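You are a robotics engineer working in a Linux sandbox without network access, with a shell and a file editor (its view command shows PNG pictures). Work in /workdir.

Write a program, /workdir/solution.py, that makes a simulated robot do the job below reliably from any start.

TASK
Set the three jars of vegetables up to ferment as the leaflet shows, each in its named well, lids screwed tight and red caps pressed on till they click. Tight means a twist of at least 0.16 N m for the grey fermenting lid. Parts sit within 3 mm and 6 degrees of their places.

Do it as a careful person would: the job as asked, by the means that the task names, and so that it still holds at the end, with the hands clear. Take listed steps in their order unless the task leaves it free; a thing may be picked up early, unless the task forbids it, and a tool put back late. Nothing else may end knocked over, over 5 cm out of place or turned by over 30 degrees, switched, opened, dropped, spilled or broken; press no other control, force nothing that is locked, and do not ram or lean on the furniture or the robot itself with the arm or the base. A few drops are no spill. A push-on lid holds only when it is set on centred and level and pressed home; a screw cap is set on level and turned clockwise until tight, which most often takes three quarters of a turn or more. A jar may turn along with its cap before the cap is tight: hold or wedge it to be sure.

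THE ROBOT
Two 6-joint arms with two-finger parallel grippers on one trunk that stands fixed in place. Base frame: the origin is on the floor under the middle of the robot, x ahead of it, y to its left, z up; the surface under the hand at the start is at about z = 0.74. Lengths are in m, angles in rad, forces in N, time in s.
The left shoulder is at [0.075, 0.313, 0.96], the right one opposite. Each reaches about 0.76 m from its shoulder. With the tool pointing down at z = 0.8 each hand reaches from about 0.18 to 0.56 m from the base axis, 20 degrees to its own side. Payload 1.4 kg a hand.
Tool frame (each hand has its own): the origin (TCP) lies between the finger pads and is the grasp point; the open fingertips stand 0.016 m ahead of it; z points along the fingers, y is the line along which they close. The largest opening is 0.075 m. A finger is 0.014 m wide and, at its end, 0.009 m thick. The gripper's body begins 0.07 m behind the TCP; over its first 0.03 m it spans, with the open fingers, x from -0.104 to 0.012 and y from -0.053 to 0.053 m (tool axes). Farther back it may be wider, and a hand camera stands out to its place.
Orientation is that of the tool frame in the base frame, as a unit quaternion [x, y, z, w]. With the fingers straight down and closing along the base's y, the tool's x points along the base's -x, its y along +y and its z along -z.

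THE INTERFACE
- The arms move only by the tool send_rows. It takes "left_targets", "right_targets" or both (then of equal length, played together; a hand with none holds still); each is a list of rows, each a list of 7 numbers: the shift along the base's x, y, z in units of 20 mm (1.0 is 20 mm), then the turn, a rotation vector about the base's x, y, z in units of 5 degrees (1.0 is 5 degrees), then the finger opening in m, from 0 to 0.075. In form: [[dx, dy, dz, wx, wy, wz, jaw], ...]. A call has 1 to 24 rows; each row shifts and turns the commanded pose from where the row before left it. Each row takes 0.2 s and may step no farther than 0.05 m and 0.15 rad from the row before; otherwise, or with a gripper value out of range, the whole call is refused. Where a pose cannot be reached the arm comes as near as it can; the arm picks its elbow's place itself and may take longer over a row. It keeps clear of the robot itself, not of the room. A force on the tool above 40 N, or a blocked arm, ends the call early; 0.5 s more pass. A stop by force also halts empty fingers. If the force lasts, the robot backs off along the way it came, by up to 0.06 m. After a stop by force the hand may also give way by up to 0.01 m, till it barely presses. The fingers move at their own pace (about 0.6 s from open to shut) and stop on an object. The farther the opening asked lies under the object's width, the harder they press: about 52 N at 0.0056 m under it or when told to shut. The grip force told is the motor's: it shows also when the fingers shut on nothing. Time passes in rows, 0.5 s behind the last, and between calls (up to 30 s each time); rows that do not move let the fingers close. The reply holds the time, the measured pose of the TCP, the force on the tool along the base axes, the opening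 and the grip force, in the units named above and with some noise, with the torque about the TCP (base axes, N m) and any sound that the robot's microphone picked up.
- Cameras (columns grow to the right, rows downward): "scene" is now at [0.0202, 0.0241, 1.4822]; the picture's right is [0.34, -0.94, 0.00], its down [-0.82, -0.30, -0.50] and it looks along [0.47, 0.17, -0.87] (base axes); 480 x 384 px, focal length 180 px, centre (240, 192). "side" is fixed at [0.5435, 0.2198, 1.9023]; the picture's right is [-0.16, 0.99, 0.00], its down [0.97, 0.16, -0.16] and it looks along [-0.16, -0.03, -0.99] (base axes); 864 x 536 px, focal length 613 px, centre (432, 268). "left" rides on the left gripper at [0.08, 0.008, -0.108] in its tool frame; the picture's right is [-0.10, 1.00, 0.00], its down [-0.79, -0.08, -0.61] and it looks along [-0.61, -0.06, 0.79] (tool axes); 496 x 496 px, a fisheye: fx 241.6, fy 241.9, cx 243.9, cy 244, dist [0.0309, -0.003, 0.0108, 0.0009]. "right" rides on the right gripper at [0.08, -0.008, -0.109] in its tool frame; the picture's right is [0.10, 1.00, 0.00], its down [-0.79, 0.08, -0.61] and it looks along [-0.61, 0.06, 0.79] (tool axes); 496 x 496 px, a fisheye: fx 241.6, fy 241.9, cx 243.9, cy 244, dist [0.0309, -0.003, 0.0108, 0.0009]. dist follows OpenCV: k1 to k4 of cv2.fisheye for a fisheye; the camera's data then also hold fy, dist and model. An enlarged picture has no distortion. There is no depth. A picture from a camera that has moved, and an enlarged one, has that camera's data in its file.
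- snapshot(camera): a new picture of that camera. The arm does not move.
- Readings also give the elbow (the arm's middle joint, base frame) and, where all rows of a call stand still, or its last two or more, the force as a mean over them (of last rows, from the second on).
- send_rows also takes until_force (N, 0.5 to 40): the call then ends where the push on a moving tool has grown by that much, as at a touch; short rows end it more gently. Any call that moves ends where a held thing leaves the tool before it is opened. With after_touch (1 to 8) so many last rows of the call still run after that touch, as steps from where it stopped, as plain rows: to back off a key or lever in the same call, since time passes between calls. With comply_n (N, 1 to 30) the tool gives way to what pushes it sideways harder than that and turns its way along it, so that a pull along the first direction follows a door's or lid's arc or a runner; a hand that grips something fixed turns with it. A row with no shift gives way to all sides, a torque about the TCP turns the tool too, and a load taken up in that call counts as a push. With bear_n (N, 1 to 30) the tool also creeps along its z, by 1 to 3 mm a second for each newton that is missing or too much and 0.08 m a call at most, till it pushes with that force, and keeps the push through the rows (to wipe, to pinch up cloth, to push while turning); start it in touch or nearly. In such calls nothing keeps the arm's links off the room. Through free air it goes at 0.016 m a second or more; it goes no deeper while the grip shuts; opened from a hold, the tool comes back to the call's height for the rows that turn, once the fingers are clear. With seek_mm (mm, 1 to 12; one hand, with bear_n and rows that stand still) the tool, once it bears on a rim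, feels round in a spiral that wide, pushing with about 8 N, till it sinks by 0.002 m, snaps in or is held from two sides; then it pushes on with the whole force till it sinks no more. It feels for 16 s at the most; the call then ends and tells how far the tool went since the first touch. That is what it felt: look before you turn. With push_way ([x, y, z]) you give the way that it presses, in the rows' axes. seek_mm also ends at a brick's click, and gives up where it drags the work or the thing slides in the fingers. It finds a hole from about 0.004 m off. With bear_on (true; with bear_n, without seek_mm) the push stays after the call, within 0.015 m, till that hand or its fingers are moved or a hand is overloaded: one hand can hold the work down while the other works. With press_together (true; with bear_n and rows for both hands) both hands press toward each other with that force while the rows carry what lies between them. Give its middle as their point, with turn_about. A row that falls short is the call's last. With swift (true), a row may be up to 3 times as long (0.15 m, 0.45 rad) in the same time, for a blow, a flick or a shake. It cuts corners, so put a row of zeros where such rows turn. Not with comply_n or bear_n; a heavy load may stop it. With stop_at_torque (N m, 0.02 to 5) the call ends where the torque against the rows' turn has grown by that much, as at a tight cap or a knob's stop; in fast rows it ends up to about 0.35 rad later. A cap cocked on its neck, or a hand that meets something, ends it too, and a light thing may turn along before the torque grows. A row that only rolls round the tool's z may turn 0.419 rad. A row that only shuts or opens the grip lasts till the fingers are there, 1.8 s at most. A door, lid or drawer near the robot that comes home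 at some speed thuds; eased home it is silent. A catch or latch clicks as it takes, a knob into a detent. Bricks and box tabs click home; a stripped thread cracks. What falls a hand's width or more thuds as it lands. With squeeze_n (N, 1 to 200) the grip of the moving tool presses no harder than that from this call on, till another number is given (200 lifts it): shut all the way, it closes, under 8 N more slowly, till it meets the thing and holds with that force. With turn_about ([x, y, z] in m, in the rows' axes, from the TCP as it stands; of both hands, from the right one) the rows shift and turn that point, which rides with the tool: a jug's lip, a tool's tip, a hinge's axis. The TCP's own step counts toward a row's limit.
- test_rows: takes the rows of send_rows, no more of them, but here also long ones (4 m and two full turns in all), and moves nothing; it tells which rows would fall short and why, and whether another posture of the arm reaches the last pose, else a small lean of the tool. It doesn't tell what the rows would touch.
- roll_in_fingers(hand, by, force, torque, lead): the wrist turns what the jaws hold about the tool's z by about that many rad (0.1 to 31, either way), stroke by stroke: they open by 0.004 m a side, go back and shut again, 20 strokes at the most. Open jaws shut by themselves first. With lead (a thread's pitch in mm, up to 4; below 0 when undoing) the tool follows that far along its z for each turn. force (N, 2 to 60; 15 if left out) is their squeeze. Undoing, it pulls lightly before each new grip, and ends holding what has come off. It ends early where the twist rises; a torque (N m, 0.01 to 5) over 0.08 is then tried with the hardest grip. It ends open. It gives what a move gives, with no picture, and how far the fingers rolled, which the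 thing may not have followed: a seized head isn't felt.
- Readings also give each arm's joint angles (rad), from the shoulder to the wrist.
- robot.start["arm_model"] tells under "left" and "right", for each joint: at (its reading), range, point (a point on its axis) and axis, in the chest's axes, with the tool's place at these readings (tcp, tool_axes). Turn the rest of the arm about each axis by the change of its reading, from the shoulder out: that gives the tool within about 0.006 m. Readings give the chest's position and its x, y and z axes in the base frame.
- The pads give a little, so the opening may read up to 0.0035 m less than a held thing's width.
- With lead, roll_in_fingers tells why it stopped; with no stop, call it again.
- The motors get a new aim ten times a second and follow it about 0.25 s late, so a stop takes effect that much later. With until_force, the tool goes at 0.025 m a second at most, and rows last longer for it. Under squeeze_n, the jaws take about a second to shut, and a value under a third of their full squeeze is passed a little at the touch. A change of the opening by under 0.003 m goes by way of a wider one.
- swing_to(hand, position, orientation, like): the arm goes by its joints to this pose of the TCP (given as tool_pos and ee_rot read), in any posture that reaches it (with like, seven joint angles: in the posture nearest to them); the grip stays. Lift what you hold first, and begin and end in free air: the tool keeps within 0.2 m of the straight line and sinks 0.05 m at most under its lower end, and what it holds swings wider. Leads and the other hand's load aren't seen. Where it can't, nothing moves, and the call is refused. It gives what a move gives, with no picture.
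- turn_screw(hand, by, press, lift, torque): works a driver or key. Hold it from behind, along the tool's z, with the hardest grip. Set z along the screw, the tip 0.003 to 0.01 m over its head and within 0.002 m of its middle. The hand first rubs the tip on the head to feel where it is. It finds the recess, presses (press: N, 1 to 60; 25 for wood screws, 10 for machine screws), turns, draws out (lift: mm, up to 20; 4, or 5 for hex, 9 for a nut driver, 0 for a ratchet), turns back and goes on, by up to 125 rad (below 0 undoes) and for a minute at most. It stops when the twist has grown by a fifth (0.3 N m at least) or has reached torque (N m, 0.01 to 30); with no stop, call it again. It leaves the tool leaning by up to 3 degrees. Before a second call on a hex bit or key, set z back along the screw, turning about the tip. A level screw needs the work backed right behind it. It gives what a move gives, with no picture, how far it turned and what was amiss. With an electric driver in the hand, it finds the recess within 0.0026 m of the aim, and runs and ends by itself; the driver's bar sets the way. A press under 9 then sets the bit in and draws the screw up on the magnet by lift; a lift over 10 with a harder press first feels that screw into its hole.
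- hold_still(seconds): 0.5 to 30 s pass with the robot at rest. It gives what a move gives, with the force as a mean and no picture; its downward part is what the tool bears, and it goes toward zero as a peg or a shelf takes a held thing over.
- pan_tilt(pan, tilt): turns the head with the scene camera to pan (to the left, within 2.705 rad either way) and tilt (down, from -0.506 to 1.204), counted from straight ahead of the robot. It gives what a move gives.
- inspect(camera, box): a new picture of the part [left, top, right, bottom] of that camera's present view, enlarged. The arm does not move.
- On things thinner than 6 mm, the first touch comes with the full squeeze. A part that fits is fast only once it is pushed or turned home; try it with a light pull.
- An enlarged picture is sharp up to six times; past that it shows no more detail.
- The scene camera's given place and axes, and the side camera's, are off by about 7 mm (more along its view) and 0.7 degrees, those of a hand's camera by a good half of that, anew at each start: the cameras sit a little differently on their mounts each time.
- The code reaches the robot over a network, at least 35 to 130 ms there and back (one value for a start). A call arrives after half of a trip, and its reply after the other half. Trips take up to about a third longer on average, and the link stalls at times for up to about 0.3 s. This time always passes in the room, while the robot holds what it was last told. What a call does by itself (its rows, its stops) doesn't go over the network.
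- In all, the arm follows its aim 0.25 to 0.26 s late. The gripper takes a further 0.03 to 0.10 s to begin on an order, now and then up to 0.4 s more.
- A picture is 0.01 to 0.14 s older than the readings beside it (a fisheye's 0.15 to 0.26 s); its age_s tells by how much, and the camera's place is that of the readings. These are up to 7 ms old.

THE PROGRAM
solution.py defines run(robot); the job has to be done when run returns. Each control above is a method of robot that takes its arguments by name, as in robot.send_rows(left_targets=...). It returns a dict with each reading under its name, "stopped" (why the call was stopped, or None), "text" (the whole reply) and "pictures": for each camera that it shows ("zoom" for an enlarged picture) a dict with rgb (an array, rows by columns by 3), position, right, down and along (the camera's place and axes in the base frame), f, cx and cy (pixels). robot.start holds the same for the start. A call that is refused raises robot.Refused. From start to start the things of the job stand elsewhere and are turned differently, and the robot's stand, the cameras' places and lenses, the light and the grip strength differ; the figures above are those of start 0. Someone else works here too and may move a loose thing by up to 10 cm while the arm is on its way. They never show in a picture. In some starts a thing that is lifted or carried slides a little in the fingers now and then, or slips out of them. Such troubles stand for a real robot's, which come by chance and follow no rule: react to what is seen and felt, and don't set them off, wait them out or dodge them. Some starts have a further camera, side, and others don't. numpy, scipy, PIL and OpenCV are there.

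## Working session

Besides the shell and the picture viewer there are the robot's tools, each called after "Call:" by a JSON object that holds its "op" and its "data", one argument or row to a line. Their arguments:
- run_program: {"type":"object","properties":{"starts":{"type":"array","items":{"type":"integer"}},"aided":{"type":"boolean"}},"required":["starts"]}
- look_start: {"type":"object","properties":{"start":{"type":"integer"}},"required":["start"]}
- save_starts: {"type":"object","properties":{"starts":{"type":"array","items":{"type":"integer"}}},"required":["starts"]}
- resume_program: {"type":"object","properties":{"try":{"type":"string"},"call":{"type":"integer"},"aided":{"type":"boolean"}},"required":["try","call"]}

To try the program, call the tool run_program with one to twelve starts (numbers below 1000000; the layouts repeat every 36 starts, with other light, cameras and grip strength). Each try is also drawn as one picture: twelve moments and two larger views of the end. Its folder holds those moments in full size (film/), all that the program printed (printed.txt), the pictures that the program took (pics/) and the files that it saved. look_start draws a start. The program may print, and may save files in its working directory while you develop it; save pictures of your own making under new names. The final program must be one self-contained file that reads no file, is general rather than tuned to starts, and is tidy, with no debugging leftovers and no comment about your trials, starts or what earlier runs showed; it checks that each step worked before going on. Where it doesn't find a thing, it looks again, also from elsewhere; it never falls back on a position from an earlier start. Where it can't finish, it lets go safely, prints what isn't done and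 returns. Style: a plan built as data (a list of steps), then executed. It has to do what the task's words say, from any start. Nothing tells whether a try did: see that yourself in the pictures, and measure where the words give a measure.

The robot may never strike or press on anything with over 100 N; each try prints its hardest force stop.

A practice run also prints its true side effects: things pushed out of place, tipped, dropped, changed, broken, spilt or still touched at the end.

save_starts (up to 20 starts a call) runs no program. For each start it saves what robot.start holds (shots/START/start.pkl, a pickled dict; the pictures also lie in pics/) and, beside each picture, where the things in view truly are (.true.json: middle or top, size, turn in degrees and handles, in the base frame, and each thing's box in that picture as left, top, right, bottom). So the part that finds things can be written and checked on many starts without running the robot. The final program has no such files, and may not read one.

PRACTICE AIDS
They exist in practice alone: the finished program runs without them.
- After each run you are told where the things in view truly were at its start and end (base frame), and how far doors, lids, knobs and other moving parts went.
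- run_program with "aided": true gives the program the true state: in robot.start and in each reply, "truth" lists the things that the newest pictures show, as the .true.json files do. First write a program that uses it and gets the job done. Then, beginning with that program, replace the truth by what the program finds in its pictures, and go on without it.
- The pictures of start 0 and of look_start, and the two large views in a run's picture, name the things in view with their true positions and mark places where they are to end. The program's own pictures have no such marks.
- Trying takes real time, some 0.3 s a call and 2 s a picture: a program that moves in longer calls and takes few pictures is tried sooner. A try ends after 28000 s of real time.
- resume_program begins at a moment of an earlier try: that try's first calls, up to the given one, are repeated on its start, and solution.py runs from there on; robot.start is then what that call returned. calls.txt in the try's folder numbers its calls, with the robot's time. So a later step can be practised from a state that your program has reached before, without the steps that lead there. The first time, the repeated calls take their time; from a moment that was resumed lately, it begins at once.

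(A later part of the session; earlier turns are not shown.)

Call:
{"op": "run_program", "data": {
  "starts": [441,477,513,549,585,621,480,483,493],
  "aided": true
}}

```text
start 441: the program ran to its end; ended at 173 s after 87 calls; force stops 0; side effects: none; picture: runs/051_start441/film.png
truly, at the start (base frame, m): fermenting jar stand middle [0.482, 0.117, 0.754], turned -89.0 degrees; kraut jar middle [0.748, 0.387, 0.792], turned 84.0 degrees; stoneware weight middle [0.388, 0.282, 0.755], turned 90.0 degrees; clear airlock middle [0.607, 0.147, 0.774], turned -28.0 degrees; yellow airlock float middle [0.576, 0.096, 0.755], turned 84.0 degrees; beet jar middle [0.536, 0.366, 0.792], turned -84.0 degrees; stoneware weight middle [0.579, 0.275, 0.755], turned -59.0 degrees; clear airlock middle [0.797, -0.182, 0.774], turned -80.0 degrees; yellow airlock float middle [0.527, -0.22, 0.755], turned 117.0 degrees; carrot jar middle [0.632, 0.375, 0.792], turned 86.0 degrees; stoneware weight middle [0.419, 0.592, 0.755], turned -129.0 degrees; clear airlock middle [0.578, -0.399, 0.774], turned 151.0 degrees; yellow airlock float middle [0.392, -0.327, 0.755], turned 135.0 degrees; grey fermenting lid middle [0.518, 0.586, 0.754], turned 103.0 degrees; red airlock cap middle [0.733, -0.185, 0.746], turned 105.0 degrees; grey fermenting lid middle [0.476, -0.14, 0.754], turned -14.0 degrees
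truly, at the end (base frame, m): fermenting jar stand middle [0.482, 0.117, 0.754], turned -89.0 degrees; kraut jar middle [0.515, 0.478, 0.792], turned 83.0 degrees; stoneware weight middle [0.388, 0.282, 0.755], turned 90.0 degrees; clear airlock middle [0.607, 0.147, 0.774], turned -28.0 degrees; yellow airlock float middle [0.576, 0.096, 0.755], turned 84.0 degrees; beet jar middle [0.536, 0.366, 0.792], turned -84.0 degrees; stoneware weight middle [0.579, 0.275, 0.755], turned -59.0 degrees; clear airlock middle [0.454, 0.329, 0.774], turned -31.0 degrees; yellow airlock float middle [0.527, -0.22, 0.755], turned 117.0 degrees; carrot jar middle [0.632, 0.375, 0.792], turned 86.0 degrees; stoneware weight middle [0.419, 0.592, 0.755], turned -129.0 degrees; clear airlock middle [0.578, -0.399, 0.774], turned 151.0 degrees; yellow airlock float middle [0.392, -0.327, 0.755], turned 135.0 degrees; grey fermenting lid middle [0.518, 0.586, 0.754], turned 103.0 degrees; red airlock cap middle [0.408, -0.09, 0.746], turned 126.0 degrees; grey fermenting lid middle [0.476, -0.14, 0.754], turned -14.0 degrees
undone 0

start 477: the program ran to its end; ended at 169 s after 87 calls; force stops 0; side effects: none; picture: runs/051_start477/film.png
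truly, at the start (base frame, m): fermenting jar stand middle [0.482, 0.117, 0.754], turned -89.0 degrees; kraut jar middle [0.748, 0.388, 0.792], turned 84.0 degrees; stoneware weight middle [0.388, 0.282, 0.755], turned 90.0 degrees; clear airlock middle [0.607, 0.148, 0.774], turned -28.0 degrees; yellow airlock float middle [0.576, 0.096, 0.755], turned 84.0 degrees; beet jar middle [0.536, 0.366, 0.792], turned -83.0 degrees; stoneware weight middle [0.579, 0.275, 0.755], turned -59.0 degrees; clear airlock middle [0.798, -0.182, 0.774], turned -80.0 degrees; yellow airlock float middle [0.527, -0.22, 0.755], turned 117.0 degrees; carrot jar middle [0.632, 0.375, 0.792], turned 86.0 degrees; stoneware weight middle [0.418, 0.592, 0.755], turned -129.0 degrees; clear airlock middle [0.578, -0.398, 0.774], turned 151.0 degrees; yellow airlock float middle [0.392, -0.327, 0.755], turned 135.0 degrees; grey fermenting lid middle [0.517, 0.586, 0.754], turned 103.0 degrees; red airlock cap middle [0.734, -0.185, 0.746], turned 105.0 degrees; grey fermenting lid middle [0.476, -0.139, 0.754], turned -14.0 degrees
truly, at the end (base frame, m): fermenting jar stand middle [0.482, 0.117, 0.754], turned -89.0 degrees; kraut jar middle [0.452, 0.474, 0.792], turned 86.0 degrees; stoneware weight middle [0.388, 0.282, 0.755], turned 90.0 degrees; clear airlock middle [0.607, 0.148, 0.774], turned -28.0 degrees; yellow airlock float middle [0.576, 0.096, 0.755], turned 84.0 degrees; beet jar middle [0.536, 0.366, 0.792], turned -83.0 degrees; stoneware weight middle [0.579, 0.275, 0.755], turned -59.0 degrees; clear airlock middle [0.455, 0.325, 0.774], turned -31.0 degrees; yellow airlock float middle [0.527, -0.22, 0.755], turned 117.0 degrees; carrot jar middle [0.632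, 0.375, 0.792], turned 86.0 degrees; stoneware weight middle [0.418, 0.592, 0.755], turned -129.0 degrees; clear airlock middle [0.578, -0.398, 0.774], turned 151.0 degrees; yellow airlock float middle [0.392, -0.327, 0.755], turned 135.0 degrees; grey fermenting lid middle [0.517, 0.586, 0.754], turned 103.0 degrees; red airlock cap middle [0.398, -0.093, 0.746], turned 127.0 degrees; grey fermenting lid middle [0.476, -0.139, 0.754], turned -14.0 degrees
undone 0

start 513: the program ran to its end; ended at 175 s after 88 calls; force stops 0; side effects: none; picture: runs/051_start513/film.png
truly, at the start (base frame, m): fermenting jar stand middle [0.482, 0.117, 0.754], turned -89.0 degrees; kraut jar middle [0.748, 0.388, 0.792], turned 84.0 degrees; stoneware weight middle [0.388, 0.282, 0.755], turned 90.0 degrees; clear airlock middle [0.607, 0.148, 0.774], turned -28.0 degrees; yellow airlock float middle [0.576, 0.096, 0.755], turned 84.0 degrees; beet jar middle [0.536, 0.366, 0.792], turned -83.0 degrees; stoneware weight middle [0.579, 0.275, 0.755], turned -59.0 degrees; clear airlock middle [0.798, -0.182, 0.774], turned -80.0 degrees; yellow airlock float middle [0.527, -0.22, 0.755], turned 117.0 degrees; carrot jar middle [0.632, 0.375, 0.792], turned 86.0 degrees; stoneware weight middle [0.418, 0.592, 0.755], turned -129.0 degrees; clear airlock middle [0.578, -0.398, 0.774], turned 151.0 degrees; yellow airlock float middle [0.392, -0.327, 0.755], turned 135.0 degrees; grey fermenting lid middle [0.517, 0.586, 0.754], turned 103.0 degrees; red airlock cap middle [0.734, -0.185, 0.746], turned 105.0 degrees; grey fermenting lid middle [0.476, -0.139, 0.754], turned -14.0 degrees
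truly, at the end (base frame, m): fermenting jar stand middle [0.482, 0.117, 0.754], turned -89.0 degrees; kraut jar middle [0.461, 0.472, 0.792], turned 85.0 degrees; stoneware weight middle [0.388, 0.282, 0.755], turned 90.0 degrees; clear airlock middle [0.607, 0.148, 0.774], turned -28.0 degrees; yellow airlock float middle [0.576, 0.096, 0.755], turned 84.0 degrees; beet jar middle [0.536, 0.366, 0.792], turned -83.0 degrees; stoneware weight middle [0.579, 0.275, 0.755], turned -59.0 degrees; clear airlock middle [0.478, 0.305, 0.774], turned -33.0 degrees; yellow airlock float middle [0.527, -0.22, 0.755], turned 117.0 degrees; carrot jar middle [0.632, 0.375, 0.792], turned 86.0 degrees; stoneware weight middle [0.418, 0.592, 0.755], turned -129.0 degrees; clear airlock middle [0.578, -0.398, 0.774], turned 151.0 degrees; yellow airlock float middle [0.392, -0.327, 0.755], turned 135.0 degrees; grey fermenting lid middle [0.517, 0.586, 0.754], turned 103.0 degrees; red airlock cap middle [0.426, -0.08, 0.746], turned 126.0 degrees; grey fermenting lid middle [0.476, -0.139, 0.754], turned -14.0 degrees
undone 0

start 549: the program ran to its end; ended at 171 s after 87 calls; force stops 0; side effects: none; picture: runs/051_start549/film.png
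truly, at the start (base frame, m): fermenting jar stand middle [0.482, 0.117, 0.754], turned -89.0 degrees; kraut jar middle [0.748, 0.388, 0.792], turned 84.0 degrees; stoneware weight middle [0.388, 0.282, 0.755], turned 90.0 degrees; clear airlock middle [0.607, 0.148, 0.774], turned -28.0 degrees; yellow airlock float middle [0.576, 0.096, 0.755], turned 84.0 degrees; beet jar middle [0.536, 0.366, 0.792], turned -83.0 degrees; stoneware weight middle [0.579, 0.275, 0.755], turned -59.0 degrees; clear airlock middle [0.798, -0.182, 0.774], turned -80.0 degrees; yellow airlock float middle [0.527, -0.22, 0.755], turned 117.0 degrees; carrot jar middle [0.632, 0.375, 0.792], turned 86.0 degrees; stoneware weight middle [0.418, 0.592, 0.755], turned -129.0 degrees; clear airlock middle [0.578, -0.398, 0.774], turned 151.0 degrees; yellow airlock float middle [0.392, -0.327, 0.755], turned 135.0 degrees; grey fermenting lid middle [0.517, 0.586, 0.754], turned 103.0 degrees; red airlock cap middle [0.734, -0.185, 0.746], turned 105.0 degrees; grey fermenting lid middle [0.476, -0.139, 0.754], turned -14.0 degrees
truly, at the end (base frame, m): fermenting jar stand middle [0.482, 0.117, 0.754], turned -89.0 degrees; kraut jar middle [0.449, 0.465, 0.792], turned 85.0 degrees; stoneware weight middle [0.388, 0.282, 0.755], turned 90.0 degrees; clear airlock middle [0.607, 0.148, 0.774], turned -28.0 degrees; yellow airlock float middle [0.576, 0.096, 0.755], turned 84.0 degrees; beet jar middle [0.536, 0.366, 0.792], turned -83.0 degrees; stoneware weight middle [0.579, 0.275, 0.755], turned -59.0 degrees; clear airlock middle [0.551, -0.088, 0.774], turned -66.0 degrees; yellow airlock float middle [0.527, -0.22, 0.755], turned 117.0 degrees; carrot jar middle [0.632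, 0.375, 0.792], turned 86.0 degrees; stoneware weight middle [0.418, 0.592, 0.755], turned -129.0 degrees; clear airlock middle [0.578, -0.398, 0.774], turned 151.0 degrees; yellow airlock float middle [0.392, -0.327, 0.755], turned 135.0 degrees; grey fermenting lid middle [0.517, 0.586, 0.754], turned 103.0 degrees; red airlock cap middle [0.407, -0.084, 0.746], turned 126.0 degrees; grey fermenting lid middle [0.476, -0.139, 0.754], turned -14.0 degrees
undone 0

start 585: the program ran to its end; ended at 166 s after 87 calls; force stops 0; side effects: none; picture: runs/051_start585/film.png
truly, at the start (base frame, m): fermenting jar stand middle [0.482, 0.117, 0.754], turned -89.0 degrees; kraut jar middle [0.748, 0.387, 0.792], turned 84.0 degrees; stoneware weight middle [0.388, 0.282, 0.755], turned 90.0 degrees; clear airlock middle [0.607, 0.147, 0.774], turned -28.0 degrees; yellow airlock float middle [0.576, 0.096, 0.755], turned 84.0 degrees; beet jar middle [0.536, 0.366, 0.792], turned -84.0 degrees; stoneware weight middle [0.579, 0.275, 0.755], turned -59.0 degrees; clear airlock middle [0.797, -0.182, 0.774], turned -80.0 degrees; yellow airlock float middle [0.527, -0.22, 0.755], turned 117.0 degrees; carrot jar middle [0.632, 0.375, 0.792], turned 86.0 degrees; stoneware weight middle [0.419, 0.592, 0.755], turned -129.0 degrees; clear airlock middle [0.578, -0.399, 0.774], turned 151.0 degrees; yellow airlock float middle [0.392, -0.327, 0.755], turned 135.0 degrees; grey fermenting lid middle [0.518, 0.586, 0.754], turned 103.0 degrees; red airlock cap middle [0.733, -0.185, 0.746], turned 105.0 degrees; grey fermenting lid middle [0.476, -0.14, 0.754], turned -14.0 degrees
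truly, at the end (base frame, m): fermenting jar stand middle [0.482, 0.117, 0.754], turned -89.0 degrees; kraut jar middle [0.517, 0.481, 0.792], turned 83.0 degrees; stoneware weight middle [0.388, 0.282, 0.755], turned 90.0 degrees; clear airlock middle [0.607, 0.147, 0.774], turned -28.0 degrees; yellow airlock float middle [0.576, 0.096, 0.755], turned 84.0 degrees; beet jar middle [0.536, 0.366, 0.792], turned -84.0 degrees; stoneware weight middle [0.579, 0.275, 0.755], turned -59.0 degrees; clear airlock middle [0.549, -0.087, 0.774], turned -65.0 degrees; yellow airlock float middle [0.527, -0.22, 0.755], turned 117.0 degrees; carrot jar middle [0.632, 0.375, 0.792], turned 86.0 degrees; stoneware weight middle [0.419, 0.592, 0.755], turned -129.0 degrees; clear airlock middle [0.578, -0.399, 0.774], turned 151.0 degrees; yellow airlock float middle [0.392, -0.327, 0.755], turned 135.0 degrees; grey fermenting lid middle [0.518, 0.586, 0.754], turned 103.0 degrees; red airlock cap middle [0.414, -0.086, 0.746], turned 127.0 degrees; grey fermenting lid middle [0.476, -0.14, 0.754], turned -14.0 degrees
undone 0

start 621: the program ran to its end; ended at 172 s after 91 calls; force stops 0; side effects: none; picture: runs/051_start621/film.png
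truly, at the start (base frame, m): fermenting jar stand middle [0.482, 0.117, 0.754], turned -89.0 degrees; kraut jar middle [0.748, 0.387, 0.792], turned 84.0 degrees; stoneware weight middle [0.388, 0.282, 0.755], turned 90.0 degrees; clear airlock middle [0.607, 0.147, 0.774], turned -28.0 degrees; yellow airlock float middle [0.576, 0.096, 0.755], turned 84.0 degrees; beet jar middle [0.536, 0.366, 0.792], turned -84.0 degrees; stoneware weight middle [0.579, 0.275, 0.755], turned -59.0 degrees; clear airlock middle [0.797, -0.182, 0.774], turned -80.0 degrees; yellow airlock float middle [0.527, -0.22, 0.755], turned 117.0 degrees; carrot jar middle [0.632, 0.375, 0.792], turned 86.0 degrees; stoneware weight middle [0.419, 0.592, 0.755], turned -129.0 degrees; clear airlock middle [0.578, -0.399, 0.774], turned 151.0 degrees; yellow airlock float middle [0.392, -0.327, 0.755], turned 135.0 degrees; grey fermenting lid middle [0.518, 0.586, 0.754], turned 103.0 degrees; red airlock cap middle [0.733, -0.185, 0.746], turned 105.0 degrees; grey fermenting lid middle [0.476, -0.14, 0.754], turned -14.0 degrees
truly, at the end (base frame, m): fermenting jar stand middle [0.482, 0.117, 0.754], turned -89.0 degrees; kraut jar middle [0.465, 0.47, 0.792], turned 85.0 degrees; stoneware weight middle [0.388, 0.282, 0.755], turned 90.0 degrees; clear airlock middle [0.607, 0.147, 0.774], turned -28.0 degrees; yellow airlock float middle [0.576, 0.096, 0.755], turned 84.0 degrees; beet jar middle [0.536, 0.366, 0.792], turned -84.0 degrees; stoneware weight middle [0.579, 0.275, 0.755], turned -59.0 degrees; clear airlock middle [0.54, -0.083, 0.774], turned -64.0 degrees; yellow airlock float middle [0.527, -0.22, 0.755], turned 117.0 degrees; carrot jar middle [0.632,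 0.375, 0.792], turned 86.0 degrees; stoneware weight middle [0.419, 0.592, 0.755], turned -129.0 degrees; clear airlock middle [0.578, -0.399, 0.774], turned 151.0 degrees; yellow airlock float middle [0.392, -0.327, 0.755], turned 135.0 degrees; grey fermenting lid middle [0.518, 0.586, 0.754], turned 103.0 degrees; red airlock cap middle [0.407, -0.093, 0.746], turned 125.0 degrees; grey fermenting lid middle [0.476, -0.14, 0.754], turned -14.0 degrees
undone 0

start 480: the program ran to its end; ended at 210 s after 116 calls; force stops 0; side effects: none; picture: runs/051_start480/film.png
truly, at the start (base frame, m): fermenting jar stand middle [0.397, 0.183, 0.754], turned -69.0 degrees; kraut jar middle [0.678, 0.562, 0.792], turned 103.0 degrees; stoneware weight middle [0.433, 0.447, 0.755], turned -96.0 degrees; clear airlock middle [0.569, -0.011, 0.774], turned 93.0 degrees; yellow airlock float middle [0.347, -0.284, 0.755], turned -101.0 degrees; beet jar middle [0.505, 0.44, 0.792], turned -99.0 degrees; stoneware weight middle [0.487, 0.622, 0.755], turned -82.0 degrees; clear airlock middle [0.378, -0.128, 0.774], turned -175.0 degrees; yellow airlock float middle [0.558, 0.098, 0.755], turned -65.0 degrees; carrot jar middle [0.593, 0.394, 0.792], turned 1.0 degrees; stoneware weight middle [0.417, 0.382, 0.755], turned -176.0 degrees; clear airlock middle [0.44, -0.113, 0.774], turned 75.0 degrees; yellow airlock float middle [0.426, -0.236, 0.755], turned 113.0 degrees; grey fermenting lid middle [0.415, 0.541, 0.754], turned -113.0 degrees; red airlock cap middle [0.579, 0.197, 0.746], turned -160.0 degrees; grey fermenting lid middle [0.783, 0.373, 0.754], turned 28.0 degrees
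truly, at the end (base frame, m): fermenting jar stand middle [0.397, 0.183, 0.754], turned -69.0 degrees; kraut jar middle [0.678, 0.562, 0.792], turned 103.0 degrees; stoneware weight middle [0.433, 0.447, 0.755], turned -96.0 degrees; clear airlock middle [0.569, -0.011, 0.774], turned 93.0 degrees; yellow airlock float middle [0.347, -0.284, 0.755], turned -101.0 degrees; beet jar middle [0.505, 0.44, 0.792], turned -99.0 degrees; stoneware weight middle [0.487, 0.622, 0.755], turned -82.0 degrees; clear airlock middle [0.378, -0.128, 0.774], turned -175.0 degrees; yellow airlock float middle [0.558, 0.098, 0.755], turned -65.0 degrees; carrot jar middle [0.576, 0.397, 0.792], turned -9.0 degrees; stoneware weight middle [0.417, 0.382, 0.755], turned -176.0 degrees; clear airlock middle [0.44, -0.113, 0.774], turned 75.0 degrees; yellow airlock float middle [0.426, -0.236, 0.755], turned 113.0 degrees; grey fermenting lid middle [0.415, 0.541, 0.754], turned -113.0 degrees; red airlock cap middle [0.579, 0.197, 0.746], turned -160.0 degrees; grey fermenting lid middle [0.767, 0.363, 0.754], turned 17.0 degrees
undone 0

start 483: the program ran to its end; ended at 92 s after 48 calls; force stops 0; side effects: none; picture: runs/051_start483/film.png
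truly, at the start (base frame, m): fermenting jar stand middle [0.424, 0.257, 0.754], turned -92.0 degrees; kraut jar middle [0.416, 0.545, 0.792], turned -159.0 degrees; stoneware weight middle [0.41, 0.467, 0.755], turned -93.0 degrees; clear airlock middle [0.697, -0.043, 0.774], turned -133.0 degrees; yellow airlock float middle [0.585, -0.177, 0.755], turned -121.0 degrees; beet jar middle [0.576, 0.465, 0.792], turned 150.0 degrees; stoneware weight middle [0.492, 0.527, 0.755], turned -2.0 degrees; clear airlock middle [0.713, -0.17, 0.774], turned -147.0 degrees; yellow airlock float middle [0.639, -0.129, 0.755], turned 24.0 degrees; carrot jar middle [0.762, 0.562, 0.792], turned -21.0 degrees; stoneware weight middle [0.452, 0.669, 0.755], turned -156.0 degrees; clear airlock middle [0.353, -0.007, 0.774], turned -138.0 degrees; yellow airlock float middle [0.398, 0.056, 0.755], turned -171.0 degrees; grey fermenting lid middle [0.557, 0.353, 0.754], turned -20.0 degrees; red airlock cap middle [0.33, 0.242, 0.746], turned 73.0 degrees; grey fermenting lid middle [0.53, 0.182, 0.754], turned -153.0 degrees
truly, at the end (base frame, m): fermenting jar stand middle [0.424, 0.257, 0.754], turned -92.0 degrees; kraut jar middle [0.416, 0.545, 0.792], turned -159.0 degrees; stoneware weight middle [0.41, 0.467, 0.755], turned -93.0 degrees; clear airlock middle [0.697, -0.043, 0.774], turned -133.0 degrees; yellow airlock float middle [0.585, -0.177, 0.755], turned -121.0 degrees; beet jar middle [0.576, 0.465, 0.792], turned 150.0 degrees; stoneware weight middle [0.492, 0.527, 0.755], turned -2.0 degrees; clear airlock middle [0.713, -0.17, 0.774], turned -147.0 degrees; yellow airlock float middle [0.639, -0.129, 0.755], turned 24.0 degrees; carrot jar middle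 [0.356, 0.728, 0.792], turned 21.0 degrees; stoneware weight middle [0.452, 0.669, 0.755], turned -156.0 degrees; clear airlock middle [0.353, -0.007, 0.774], turned -138.0 degrees; yellow airlock float middle [0.398, 0.056, 0.755], turned -171.0 degrees; grey fermenting lid middle [0.557, 0.353, 0.754], turned -20.0 degrees; red airlock cap middle [0.33, 0.242, 0.746], turned 73.0 degrees; grey fermenting lid middle [0.53, 0.182, 0.754], turned -153.0 degrees
undone 0

start 493: the program ran to its end; ended at 15 s after 13 calls; force stops 0; side effects: none; picture: runs/051_start493/film.png
truly, at the start (base frame, m): fermenting jar stand middle [0.343, 0.306, 0.754], turned -92.0 degrees; kraut jar middle [0.483, 0.794, 0.792], turned 114.0 degrees; stoneware weight middle [0.358, 0.51, 0.755], turned -157.0 degrees; clear airlock middle [0.467, 0.042, 0.774], turned 70.0 degrees; yellow airlock float middle [0.679, 0.04, 0.755], turned 140.0 degrees; beet jar middle [0.342, 0.703, 0.792], turned 166.0 degrees; stoneware weight middle [0.574, 0.732, 0.755], turned 132.0 degrees; clear airlock middle [0.669, -0.02, 0.774], turned -85.0 degrees; yellow airlock float middle [0.295, -0.114, 0.755], turned -7.0 degrees; carrot jar middle [0.571, 0.619, 0.792], turned -89.0 degrees; stoneware weight middle [0.374, 0.58, 0.755], turned 104.0 degrees; clear airlock middle [0.351, -0.056, 0.774], turned -80.0 degrees; yellow airlock float middle [0.42, -0.152, 0.755], turned 98.0 degrees; grey fermenting lid middle [0.467, 0.44, 0.754], turned -179.0 degrees; red airlock cap middle [0.325, 0.07, 0.746], turned -2.0 degrees; grey fermenting lid middle [0.533, 0.349, 0.754], turned -93.0 degrees
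truly, at the end (base frame, m): fermenting jar stand middle [0.343, 0.306, 0.754], turned -92.0 degrees; kraut jar middle [0.483, 0.794, 0.792], turned 114.0 degrees; stoneware weight middle [0.358, 0.51, 0.755], turned -157.0 degrees; clear airlock middle [0.467, 0.042, 0.774], turned 70.0 degrees; yellow airlock float middle [0.679, 0.04, 0.755], turned 140.0 degrees; beet jar middle [0.342, 0.703, 0.792], turned 166.0 degrees; stoneware weight middle [0.574, 0.732, 0.755], turned 132.0 degrees; clear airlock middle [0.669, -0.02, 0.774], turned -85.0 degrees; yellow airlock float middle [0.295, -0.114, 0.755], turned -7.0 degrees; carrot jar middle [0.571, 0.619, 0.792], turned -89.0 degrees; stoneware weight middle [0.374, 0.58, 0.755], turned 104.0 degrees; clear airlock middle [0.351, -0.056, 0.774], turned -80.0 degrees; yellow airlock float middle [0.42, -0.152, 0.755], turned 98.0 degrees; grey fermenting lid middle [0.467, 0.44, 0.754], turned -179.0 degrees; red airlock cap middle [0.325, 0.07, 0.746], turned -2.0 degrees; grey fermenting lid middle [0.533, 0.349, 0.754], turned -93.0 degrees
undone 0
```

```bash
cd /workdir; for r in runs/051_*; do echo == $r; grep -E "PICK|DEEPER|PINCH|grip .*\(0.0,\)|TROUBLE|DRAG" $r/log.txt | cut -c1-130 | grep -E -B1 -A2 "DEEPER|TROUBLE"; done
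```

```text
== runs/051_start441
PICK jar left at[749.1 392.4 792.6] cost 1.89 tilt 58 short 0.005 place ('[510.0 480.0 740.0]', '[0.0 0.0 1.0]')
  DEEPER 5.0 room 0.341
  PINCH [-0.4 -0.7 79.4] room 0.344
  grip 25 (0.0,) -> 57.1 f 52.5 moved[1.0 0.2 -0.6]
--
PICK airlock right at[800.1 -177.9 774.0] cost 3.85 tilt 69 short 0.006 place ('[450.0 330.0 740.0]', '[0.0 0.0 1.0]')
  DEEPER 3.5 room -0.015
  PINCH [-3.3 -0.6 67.5] room -0.028
  grip 73 (0.0,) -> 32.6 f 53.0 moved[0.0 0.5 -1.1]
== runs/051_start477
PICK jar left at[756.6 381.2 792.4] cost 2.11 tilt 58 short 0.005 place ('[453.1 469.1 740.0]', '[0.0 0.0 1.0]')
  DEEPER 5.0 room 0.395
  PINCH [-1.0 0.2 76.8] room 0.400
  grip 25 (0.0,) -> 57.0 f 53.0 moved[0.7 0.3 0.3]
--
PICK airlock right at[794.5 -191.2 774.0] cost 3.76 tilt 68 short 0.006 place ('[453.1 319.1 740.0]', '[0.0 0.0 1.0]')
  DEEPER 1.5 room -0.018
  PINCH [-6.1 0.7 63.2] room -0.026
  grip 73 (0.0,) -> 32.7 f 52.9 moved[0.3 -0.1 0.5]
== runs/051_start480
DRAG lid left at[773.1 376.9 754.0] cost 7.37 way [-29.8 -3.2 0.0]
TROUBLE Trouble('the lid is not where it was') at ['make_room:2310', 'relocate:2201', 'drag:2196', 'check_loose:2086']
DRAG lid left at[774.0 378.5 753.9] cost 6.86 way [-29.8 -3.3 0.0]
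DRAGGED to [767.7 376.7 754.0]
== runs/051_start483
PICK jar left at[769.3 571.7 792.5] cost 3.45 tilt 76 short 0.005 place ('[353.6 730.8 740.0]', '[0.0 0.0 1.0]')
  DEEPER 5.0 room -0.023
  PINCH [-0.7 0.7 78.1] room -0.008
  grip 32 (0.0,) -> 56.7 f 52.8 moved[0.1 -0.2 -0.2]
== runs/051_start493
== runs/051_start513
PICK jar left at[759.5 386.3 792.5] cost 2.30 tilt 60 short 0.005 place ('[465.0 470.0 740.0]', '[0.0 0.0 1.0]')
  DEEPER 5.0 room 0.391
  PINCH [0.8 0.9 77.8] room 0.390
  grip 25 (0.0,) -> 57.0 f 52.9 moved[0.2 -0.2 0.1]
--
PICK airlock right at[798.8 -187.5 774.0] cost 4.02 tilt 69 short 0.006 place ('[480.0 305.0 740.0]', '[0.0 0.0 1.0]')
  DEEPER 3.0 room -0.018
  PINCH [-2.3 0.1 68.8] room -0.032
  grip 73 (0.0,) -> 32.4 f 53.3 moved[0.3 -0.3 0.1]
== runs/051_start549
PICK jar left at[756.6 390.3 792.5] cost 2.23 tilt 58 short 0.005 place ('[450.0 465.0 740.0]', '[0.0 0.0 1.0]')
  DEEPER 5.0 room 0.344
  PINCH [1.0 -0.1 77.9] room 0.337
  grip 27 (0.0,) -> 57.3 f 53.2 moved[0.3 0.4 0.3]
--
PICK airlock right at[804.0 -181.0 773.8] cost 4.04 tilt 68 short 0.006 place ('[555.0 -90.0 740.0]', '[0.0 0.0 1.0]')
  DEEPER 1.5 room -0.022
  PINCH [-3.7 0.7 67.1] room -0.039
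  grip 74 (0.0,) -> 32.8 f 52.5 moved[0.4 0.2 -0.9]
== runs/051_start585
PICK jar left at[755.6 392.4 792.5] cost 2.11 tilt 58 short 0.005 place ('[520.0 485.0 740.0]', '[0.0 0.0 1.0]')
  DEEPER 5.0 room 0.335
  PINCH [0.4 -0.6 77.5] room 0.331
  grip 26 (0.0,) -> 57.2 f 52.9 moved[0.4 -0.8 0.3]
--
PICK airlock right at[800.9 -180.3 774.0] cost 4.32 tilt 69 short 0.006 place ('[550.0 -85.0 740.0]', '[0.0 0.0 1.0]')
  DEEPER 1.0 room -0.023
  PINCH [-4.9 -1.1 68.2] room -0.026
  grip 73 (0.0,) -> 32.5 f 53.0 moved[-0.2 0.9 -0.6]
== runs/051_start621
PICK jar left at[757.7 402.0 792.5] cost 2.34 tilt 60 short 0.005 place ('[465.0 480.0 740.0]', '[0.0 0.0 1.0]')
  DEEPER 5.0 room 0.402
  PINCH [-0.9 -0.3 77.9] room 0.390
  grip 25 (0.0,) -> 57.1 f 53.0 moved[0.4 -0.2 0.3]
--
PICK airlock right at[801.0 -172.5 774.0] cost 4.19 tilt 69 short 0.006 place ('[540.0 -75.0 740.0]', '[0.0 0.0 1.0]')
  DEEPER 2.5 room -0.023
  PINCH [-4.7 0.2 65.3] room 0.006
  grip 77 (0.0,) -> 32.6 f 52.7 moved[-0.0 0.2 0.2]
```

```bash
cd /workdir/dev && grep -v FOUND ../runs/051_start480/log.txt | cut -c1-200 | sed -n 10,90p
```

```text
  look 13 lea:0.97 
  SURVEY missing []
STEP make room  try 0 call 13 cpu 8 wall 30
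DRAG lid left at[773.2 378.5 753.9] cost 7.95 way [-29.8 -3.3 0.0]
  drv 14 l n16 at[447.8 427.5 985.6] miss[1.0 -0.6 -0.0] F[-4.1 -0.7 -2.0] Tz -0.01 w 74.7  
  look 16 sta:0.96 wei:0.80[-0.3 -1.7 -2.5] wei:0.79 lid:0.76 wei:0.78 cap:0.99 flo:0.99 jar:0.69 wel:1.00 jar:0.74 wel:1.00 jar:0.79 
  drv 18 l n25 at[724.5 372.2 911.2] miss[0.6 1.2 1.0] F[-4.9 -1.2 -0.4] Tz -0.02 w 0.1  
  look 19 lid:0.90 jar:0.76 
  drv 20 l n6 at[743.1 371.7 809.2] miss[-1.7 -1.2 -1.3] F[-2.8 -1.1 0.2] Tz 0.00 w 0.1  
  look 21 lid:0.82[-0.7 0.6 -3.9] 
  look 22 lid:0.74[-1.1 0.1 -1.1]  lid-true[-9.7 4.4 -0.3] lean 0.1/0
  drv 23 l n6 at[746.1 372.4 773.6] miss[1.8 -0.6 1.7] F[1.4 1.3 1.9] Tz -0.01 w 0.1  
  look 24 lid:none  lid-true[-13.7 4.4 -0.3] lean 0.1/0
  drv 25 l n1 at[748.1 373.2 772.6] miss[3.6 0.1 2.9] F[2.8 1.2 3.3] Tz 0.01 w 0.1  
  drv 26 l n2 at[747.1 372.9 774.5] miss[2.7 -0.3 4.8] F[1.9 1.4 0.8] Tz -0.01 w 0.1  
  drv 27 l n2 at[746.7 373.7 773.4] miss[2.4 0.6 3.7] F[4.1 0.0 2.9] Tz 0.03 w 0.1  
  drv 28 l n3 at[745.9 372.4 771.5] miss[-0.7 -1.3 -2.0] F[3.6 1.3 4.2] Tz -0.03 w 0.1 p3 
  drv 30 l n24 at[710.8 369.3 765.0] miss[-5.6 -2.0 -9.1] F[6.2 -1.0 0.9] Tz 0.16 w 0.1 p3 
  drv 31 l n3 at[714.0 371.9 769.7] miss[-2.6 0.5 -4.0] F[-0.2 0.0 -1.2] Tz -0.00 w 0.1 p0 
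  drv 32 l n6 at[713.4 370.6 806.3] miss[-0.4 -1.2 -3.5] F[1.2 0.2 -1.5] Tz 0.00 w 0.1  
  look 33 lid:MISS 
  look 34 lid:0.63[39.4 1.0 1.6]  lid-true[-9.9 5.9 0.0] lean 0.1/0
  RESTS 35 lid False now 160@0/0.54 | -56@90/0.13 -49@180/0.18 16@148/0.28 211@0/0.61 true tilt 0
DRAGGED to [773.1 376.9 754.0]
DRAG lid left at[773.1 376.9 754.0] cost 7.37 way [-29.8 -3.2 0.0]
  drv 36 l n8 at[743.8 372.4 811.9] miss[-0.2 -0.1 1.4] F[-5.8 -0.6 0.8] Tz -0.01 w 0.1  
  look 37 lid:0.79[1.3 -2.5 -2.4] 
  look 38 lid:0.70[-0.3 -0.3 0.1]  lid-true[-9.8 6.3 -0.1] lean 0.0/0
  RESTS 39 lid False now 202@0/0.67 | -6@148/0.23 -39@90/0.16 -3@180/0.24 200@0/0.67 true tilt 0
  drv 40 l n2 at[744.3 371.5 811.5] miss[0.1 -1.4 1.1] F[-0.2 -0.2 0.8] Tz 0.00 w 0.1  
  drv 41 l n6 at[745.3 374.0 774.0] miss[1.1 1.2 1.8] F[-5.9 0.7 1.6] Tz 0.03 w 0.1  
  look 42 lid:none  lid-true[-11.8 6.3 -0.1] lean 0.0/0
  drv 43 l n1 at[746.7 371.8 773.4] miss[2.4 -1.2 3.2] F[1.2 1.3 4.0] Tz -0.01 w 0.1  
  drv 44 l n2 at[747.6 373.6 774.8] miss[3.2 0.6 4.7] F[-1.3 0.5 -0.6] Tz -0.02 w 0.1  
  drv 45 l n2 at[747.9 373.7 774.3] miss[3.6 0.6 4.2] F[4.5 1.1 1.7] Tz -0.03 w 0.1  
  drv 46 l n3 at[747.4 374.2 772.1] miss[-0.4 0.6 -2.2] F[-3.9 -1.5 3.7] Tz 0.01 w 0.1 p3 
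  drv 48 l n25 at[710.1 369.7 761.5] miss[-7.4 0.1 -13.3] F[4.9 0.0 0.0] Tz 0.01 w 0.1 p3 
  drv 49 l n3 at[715.9 369.4 769.3] miss[-2.0 -0.4 -4.9] F[1.7 1.2 -1.5] Tz 0.00 w 0.1 p0 
  drv 50 l n6 at[714.4 369.8 804.9] miss[-1.4 0.6 -4.5] F[1.0 -0.4 -2.1] Tz 0.05 w 0.1  
  look 51 lid:MISS 
  look 52 lid:MISS 
  RESTS 53 lid False now -61@0/0.11 | -30@90/0.18 -11@148/0.23 159@0/0.58 -7@180/0.24 true tilt None
  LOSE lid [733.5 363.1 754.0]
TROUBLE Trouble('the lid is not where it was') at ['make_room:2310', 'relocate:2201', 'drag:2196', 'check_loose:2086']
PRINT make room: the lid is not where it was
STEP make room (recover) try 1 call 53 cpu 30 wall 118
  drv 54 l n6 at[715.6 370.8 846.5] miss[-0.4 -1.1 -3.2] F[1.2 -0.6 -0.9] Tz -0.01 w 0.1  
  drv 56 l n39 at[100.7 606.0 1021.7] miss[0.5 -0.9 1.2] F[0.3 2.6 0.9] Tz 0.02 w 0.1  
  look 58 lea:0.96[-0.3 -0.5 1.0] sta:0.97[-0.0 -0.0 0.0] rac:0.95[0.2 0.1 0.1]  sta-true[-6.4 3.4 -0.1] lean 0.1/0
  look 64 lea:0.93 rac:1.00 cap:1.00 cap:0.95 flo:1.00 flo:1.00 lid:0.93 air:0.68 air:0.75 air:0.79 
  look 64 lea:0.92 sta:0.92 rac:0.89 wel:0.99 wel:1.00 wel:1.00 jar:0.87 cap:0.97 flo:0.97 wei:0.83 wei:0.77 air:0.77 
  look 64 sta:0.98 wel:0.99 jar:0.73 jar:0.84 jar:0.79[-9.7 2.8 -0.3] wei:0.79 wei:0.78 wei:0.81 lid:0.96 
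  look 64 lea:1.00 rac:0.99 lid:0.92 air:0.79 air:0.82 
  look 64 lea:0.99 sta:0.99 rac:0.91 jar:0.80 cap:0.96 flo:0.99 air:0.79 
  look 64 lea:1.00 jar:0.72 jar:0.86 jar:0.86 wei:0.86 lid:0.95 
  SURVEY missing []
STEP make room  try 1 call 64 cpu 34 wall 133
DRAG lid left at[774.0 378.5 753.9] cost 6.86 way [-29.8 -3.3 0.0]
  drv 66 l n44 at[744.5 374.6 810.1] miss[-0.3 0.6 -0.3] F[0.7 0.9 1.3] Tz -0.06 w 0.1  
  look 67 lid:0.68 
  look 68 lid:0.73[-0.3 0.4 -0.2]  lid-true[-7.1 8.0 -0.2] lean 0.0/0
  RESTS 69 lid False now 189@0/0.71 | -0@148/0.25 7@90/0.27 9@180/0.27 189@0/0.71 true tilt 0
  drv 70 l n6 at[746.9 376.0 774.0] miss[1.9 1.2 2.0] F[-4.9 -1.0 2.4] Tz 0.01 w 0.1  
  look 71 lid:none  lid-true[-11.1 8.0 -0.2] lean 0.0/0
  drv 72 l n2 at[747.6 374.8 774.1] miss[2.6 0.0 4.1] F[-3.8 -0.3 1.7] Tz -0.04 w 0.1  
  drv 73 l n2 at[747.9 376.3 774.3] miss[3.0 1.5 4.5] F[4.2 0.5 2.4] Tz 0.03 w 0.1  
  drv 74 l n2 at[747.8 374.8 774.1] miss[2.9 -0.1 4.3] F[4.5 -0.2 1.5] Tz 0.02 w 0.1  
  drv 75 l n3 at[747.1 374.7 771.5] miss[-0.8 -0.1 -2.5] F[2.4 -0.5 4.3] Tz -0.01 w 0.1 p3 
  drv 76 l n23 at[710.8 370.8 763.3] miss[-6.8 -0.3 -11.3] F[6.2 0.4 0.1] Tz 0.03 w 0.1 p3 
  drv 77 l n3 at[714.8 370.9 768.7] miss[-3.1 -0.4 -5.5] F[0.6 0.1 -1.7] Tz -0.02 w 0.1 p0 
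  drv 78 l n6 at[713.6 372.1 804.7] miss[-1.1 1.2 -4.0] F[1.6 1.1 -1.6] Tz -0.01 w 0.1  
  look 79 lid:0.60[28.2 14.6 0.2] 
  look 80 lid:0.64[0.2 0.1 0.2]  lid-true[-7.3 11.7 -0.0] lean 0.0/0
  RESTS 81 lid False now 208@0/0.68 | -5@180/0.24 -33@148/0.18 207@0/0.68 true tilt 0
DRAGGED to [767.7 376.7 754.0]
DRAG lid left at[767.7 376.7 754.0] cost 6.80 way [-29.8 -3.2 0.0]
  drv 82 l n10 at[738.2 374.5 810.6] miss[-0.2 0.9 -0.1] F[-6.0 -1.7 0.6] Tz 0.04 w 0.1  
  look 83 lid:0.87 jar:0.70 
  look 84 lid:0.85[-0.5 -0.1 0.5]  lid-true[-7.4 11.9 0.0] lean 0.1/0
  RESTS 85 lid False now 313@0/0.84 | 7@148/0.26 -20@90/0.21 313@0/0.84 -4@180/0.24 true tilt 0
  drv 86 l n6 at[738.9 372.6 774.2] miss[0.6 -1.2 1.8] F[-1.9 0.3 2.9] Tz 0.02 w 0.1  
```

View /workdir/runs/051_start480/film.png

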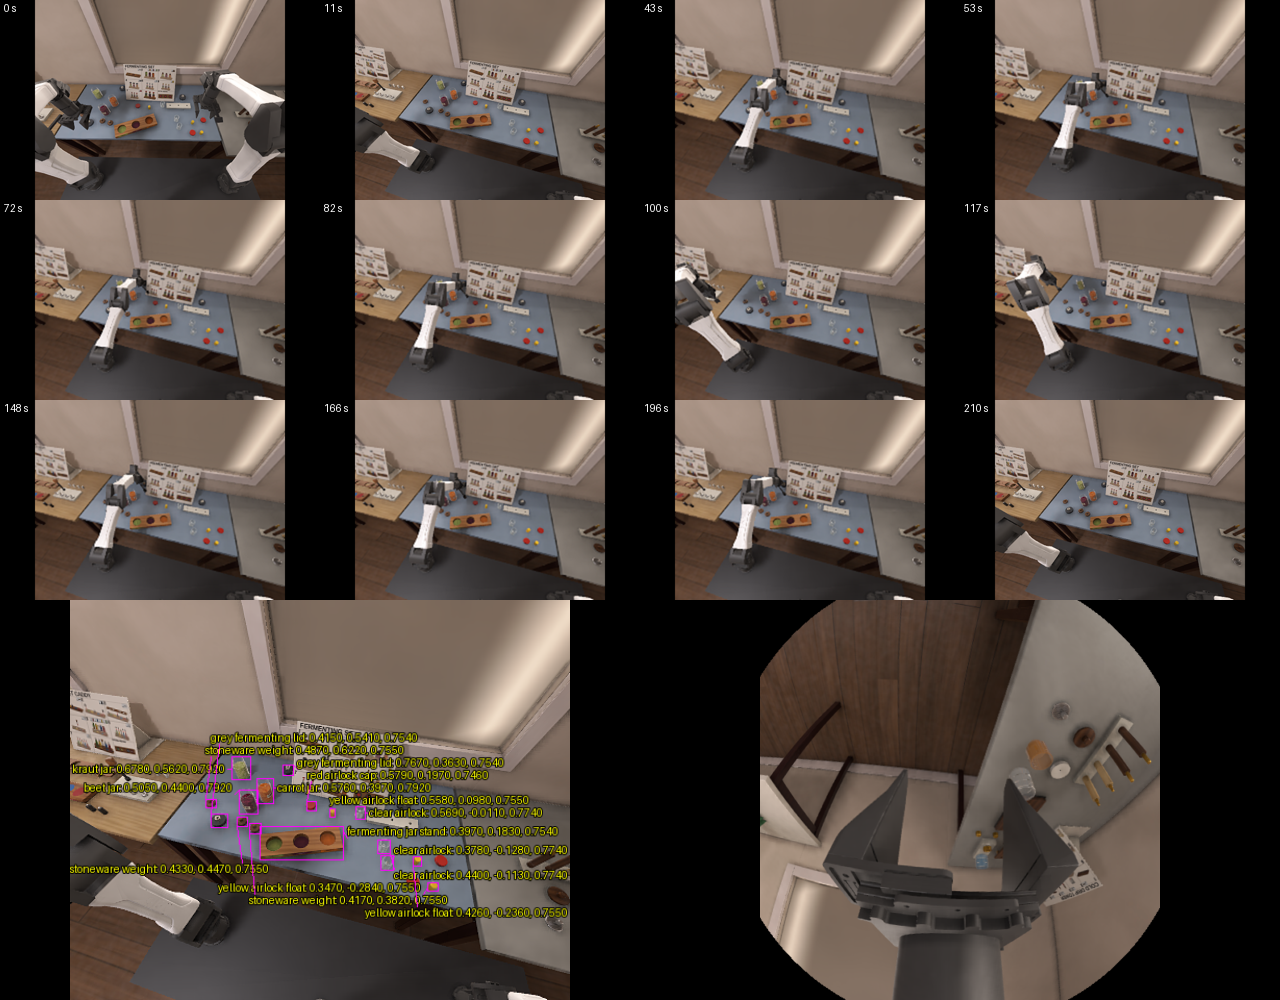

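```bash
cd /workdir/dev && grep -E "^DRAG" ../runs/0*/log.txt | sed 's/..\/runs\///; s/\/log.txt//' | cut -c1-140; grep -E "^PICK lid" ../runs/044_start444/log.txt ../runs/040_start408/log.txt ../runs/039_start372/log.txt | cut -c1-170
```

```text
032_start12:DRAG lid left at[787.3 366.6 753.9] cost 9.28 way [-24.9 -2.3 0.0]
032_start12:DRAGGED to [758.8 367.9 753.9]
032_start12:DRAG lid left at[776.1 363.0 753.9] cost 7.34 way [-24.9 -2.2 0.0]
032_start19:DRAG cap right at[728.6 -29.4 746.0] cost 5.55 way [-68.2 -73.2 0.0]
032_start22:DRAG airlock right at[766.2 -159.1 757.2] cost 7.06 way [-24.5 -4.9 0.0]
032_start22:DRAG airlock right at[770.3 -152.8 757.3] cost 7.39 way [-24.5 -5.1 0.0]
032_start22:DRAG airlock right at[757.9 -154.6 757.2] cost 6.91 way [-24.5 -5.1 0.0]
032_start22:DRAG airlock right at[748.8 -159.1 757.3] cost 6.50 way [-47.6 -87.9 0.0]
032_start22:DRAG airlock right at[739.5 -179.2 757.3] cost 5.25 way [-73.8 -13.1 0.0]
032_start22:DRAG airlock right at[728.2 -190.9 757.3] cost 4.89 way [-74.0 -12.1 0.0]
032_start25:DRAG airlock right at[719.0 -27.6 757.1] cost 4.81 way [-99.9 4.4 0.0]
032_start25:DRAG airlock right at[718.3 -28.6 757.1] cost 4.81 way [-99.9 4.5 0.0]
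032_start25:DRAG airlock right at[717.0 -31.5 757.1] cost 4.82 way [-99.9 4.8 0.0]
032_start25:DRAG airlock right at[722.8 -20.4 757.0] cost 4.64 way [-99.9 3.7 0.0]
032_start25:DRAG airlock right at[728.4 -9.4 757.1] cost 4.96 way [-100.0 2.6 0.0]
032_start25:DRAG airlock right at[735.4 -19.7 757.1] cost 5.03 way [-99.9 4.3 0.0]
032_start25:DRAG airlock right at[739.6 -25.6 757.1] cost 5.14 way [-92.7 -37.4 0.0]
033_start22:DRAG airlock right at[766.9 -159.3 757.2] cost 8.37 way [-25.1 16.4 0.0]
033_start22:DRAGGED to [745.4 -145.1 757.4]
033_start22:DRAG airlock right at[744.0 -147.2 757.2] cost 7.30 way [-25.2 16.3 0.0]
033_start22:DRAGGED to [720.2 -133.4 757.4]
033_start48:DRAG lid left at[782.2 376.5 753.9] cost 9.72 way [-29.8 -3.2 0.0]
033_start48:DRAGGED to [759.3 374.8 753.9]
033_start55:DRAG cap right at[727.8 -26.6 746.0] cost 5.56 way [-64.8 -26.5 0.0]
033_start55:DRAGGED to [670.4 -48.4 746.0]
033_start58:DRAG airlock right at[773.9 -131.1 757.3] cost 12.81 way [-21.2 21.2 0.0]
033_start58:DRAGGED to [749.5 -117.0 758.0]
034_start35:DRAG float right at[752.1 -40.2 754.9] cost 7.18 way [-65.5 -24.6 0.0]
034_start35:DRAGGED to [742.5 -35.6 750.4]
034_start35:DRAG float right at[742.5 -35.6 750.4] cost 6.58 way [-64.2 -27.8 0.0]
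034_start35:DRAG float right at[742.1 -36.1 751.5] cost 6.21 way [-64.7 -26.7 0.0]
034_start35:DRAGGED to [678.9 -64.1 751.6]
036_start58:DRAG airlock right at[767.1 -160.9 757.1] cost 9.41 way [-6.7 29.3 0.0]
036_start58:DRAGGED to [759.4 -134.5 757.3]
036_start58:DRAG airlock right at[759.4 -134.5 757.3] cost 8.65 way [6.2 -29.4 0.0]
036_start58:DRAGGED to [768.0 -156.8 757.5]
036_start58:DRAG airlock right at[768.0 -156.8 757.5] cost 9.85 way [-6.7 29.2 0.0]
036_start58:DRAGGED to [759.8 -133.3 757.5]
036_start81:DRAG airlock right at[764.6 -433.0 757.1] cost 5.52 way [-66.8 20.8 0.0]
036_start81:DRAG airlock right at[782.7 -439.0 757.1] cost 6.00 way [-66.9 20.7 0.0]
036_start81:DRAGGED to [726.8 -404.2 757.1]
039_start372:DRAG lid left at[781.9 366.5 753.8] cost 9.38 way [-29.9 -2.7 0.0]
039_start372:DRAGGED to [752.0 363.7 753.8]
039_start372:DRAG lid left at[752.0 363.7 753.8] cost 8.49 way [-17.1 -24.7 0.0]
039_start372:DRAGGED to [742.7 343.1 753.9]
039_start379:DRAG cap right at[726.8 -18.9 746.0] cost 5.68 way [-64.5 -27.2 0.0]
039_start379:DRAGGED to [670.1 -43.6 746.0]
039_start395:DRAG float right at[736.3 -35.6 754.9] cost 5.63 way [-65.2 -25.5 0.0]
039_start395:DRAGGED to [712.7 -84.0 754.9]
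039_start395:DRAG float right at[712.7 -84.0 754.9] cost 7.34 way [-59.6 36.8 0.0]
039_start395:DRAGGED to [698.1 -27.8 751.1]
039_start395:DRAG float right at[698.1 -27.8 751.1] cost 4.97 way [-55.2 -43.1 0.0]
039_start395:DRAGGED to [648.2 -64.0 751.1]
040_start415:DRAG cap right at[720.8 -43.9 746.0] cost 4.67 way [-65.3 -25.3 0.0]
040_start415:DRAGGED to [670.6 -63.7 746.0]
043_start431:DRAG float right at[741.2 -33.1 754.9] cost 6.07 way [-65.2 -25.5 0.0]
043_start431:DRAGGED to [700.4 -43.2 750.7]
044_start451:DRAG cap right at[725.1 -22.9 746.0] cost 5.48 way [-64.6 -26.9 0.0]
044_start451:DRAGGED to [669.4 -45.9 746.0]
051_start480:DRAG lid left at[773.2 378.5 753.9] cost 7.95 way [-29.8 -3.3 0.0]
051_start480:DRAGGED to [773.1 376.9 754.0]
051_start480:DRAG lid left at[773.1 376.9 754.0] cost 7.37 way [-29.8 -3.2 0.0]
051_start480:DRAG lid left at[774.0 378.5 753.9] cost 6.86 way [-29.8 -3.3 0.0]
051_start480:DRAGGED to [767.7 376.7 754.0]
051_start480:DRAG lid left at[767.7 376.7 754.0] cost 6.80 way [-29.8 -3.2 0.0]
051_start480:DRAGGED to [763.0 377.2 754.2]
051_start480:DRAG lid left at[763.0 377.2 754.2] cost 6.45 way [-29.8 -3.3 0.0]
051_start480:DRAGGED to [760.8 378.4 754.4]
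../runs/044_start444/log.txt:PICK lid left at[417.4 540.2 753.7] cost 0.03 tilt 15 short 0.0 place False
../runs/044_start444/log.txt:PICK lid right at[685.0 -193.5 753.9] cost 1.46 tilt 40 short 0.0 place ('[365.0 -35.0 740.0]', '[0.0 0.0 1.0]')
../runs/044_start444/log.txt:PICK lid right at[671.3 -251.9 753.9] cost 1.38 tilt 35 short 0.0 place ('[365.0 -35.0 740.0]', '[0.0 0.0 1.0]')
../runs/044_start444/log.txt:PICK lid left at[365.3 -35.5 754.1] cost 0.05 tilt 15 short 0.0 place False
../runs/044_start444/log.txt:PICK lid left at[785.7 373.7 753.9] cost 3.57 tilt 58 short 0.005 place ('[440.0 580.0 740.0]', '[0.0 0.0 1.0]')
../runs/044_start444/log.txt:PICK lid left at[442.4 579.1 753.9] cost 0.03 tilt 15 short 0.0 place False
../runs/040_start408/log.txt:PICK lid left at[418.3 534.5 753.6] cost 0.03 tilt 15 short 0.0 place False
../runs/040_start408/log.txt:PICK lid right at[677.9 -201.3 753.9] cost 1.41 tilt 40 short 0.0 place ('[355.0 -40.0 740.0]', '[0.0 0.0 1.0]')
../runs/040_start408/log.txt:PICK lid left at[363.1 -32.7 754.0] cost 0.03 tilt 15 short 0.0 place False
../runs/040_start408/log.txt:PICK lid left at[786.7 364.2 753.8] cost 3.44 tilt 58 short 0.005 place ('[475.0 530.0 740.0]', '[0.0 0.0 1.0]')
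../runs/040_start408/log.txt:PICK lid left at[475.6 529.3 753.9] cost 0.02 tilt 15 short 0.0 place False
../runs/039_start372/log.txt:PICK lid left at[409.8 536.7 753.8] cost 0.02 tilt 15 short 0.0 place False
../runs/039_start372/log.txt:PICK lid right at[665.7 -200.2 753.9] cost 1.29 tilt 35 short 0.0 place ('[334.1 20.1 740.0]', '[0.0 0.0 1.0]')
../runs/039_start372/log.txt:PICK lid left at[336.0 21.0 754.0] cost 0.08 tilt 15 short 0.0 place False
../runs/039_start372/log.txt:PICK lid left at[745.8 344.1 753.7] cost 2.68 tilt 56 short 0.005 place ('[439.1 575.1 740.0]', '[0.0 0.0 1.0]')
../runs/039_start372/log.txt:PICK lid left at[440.6 576.5 753.9] cost 0.02 tilt 15 short 0.0 place False
```

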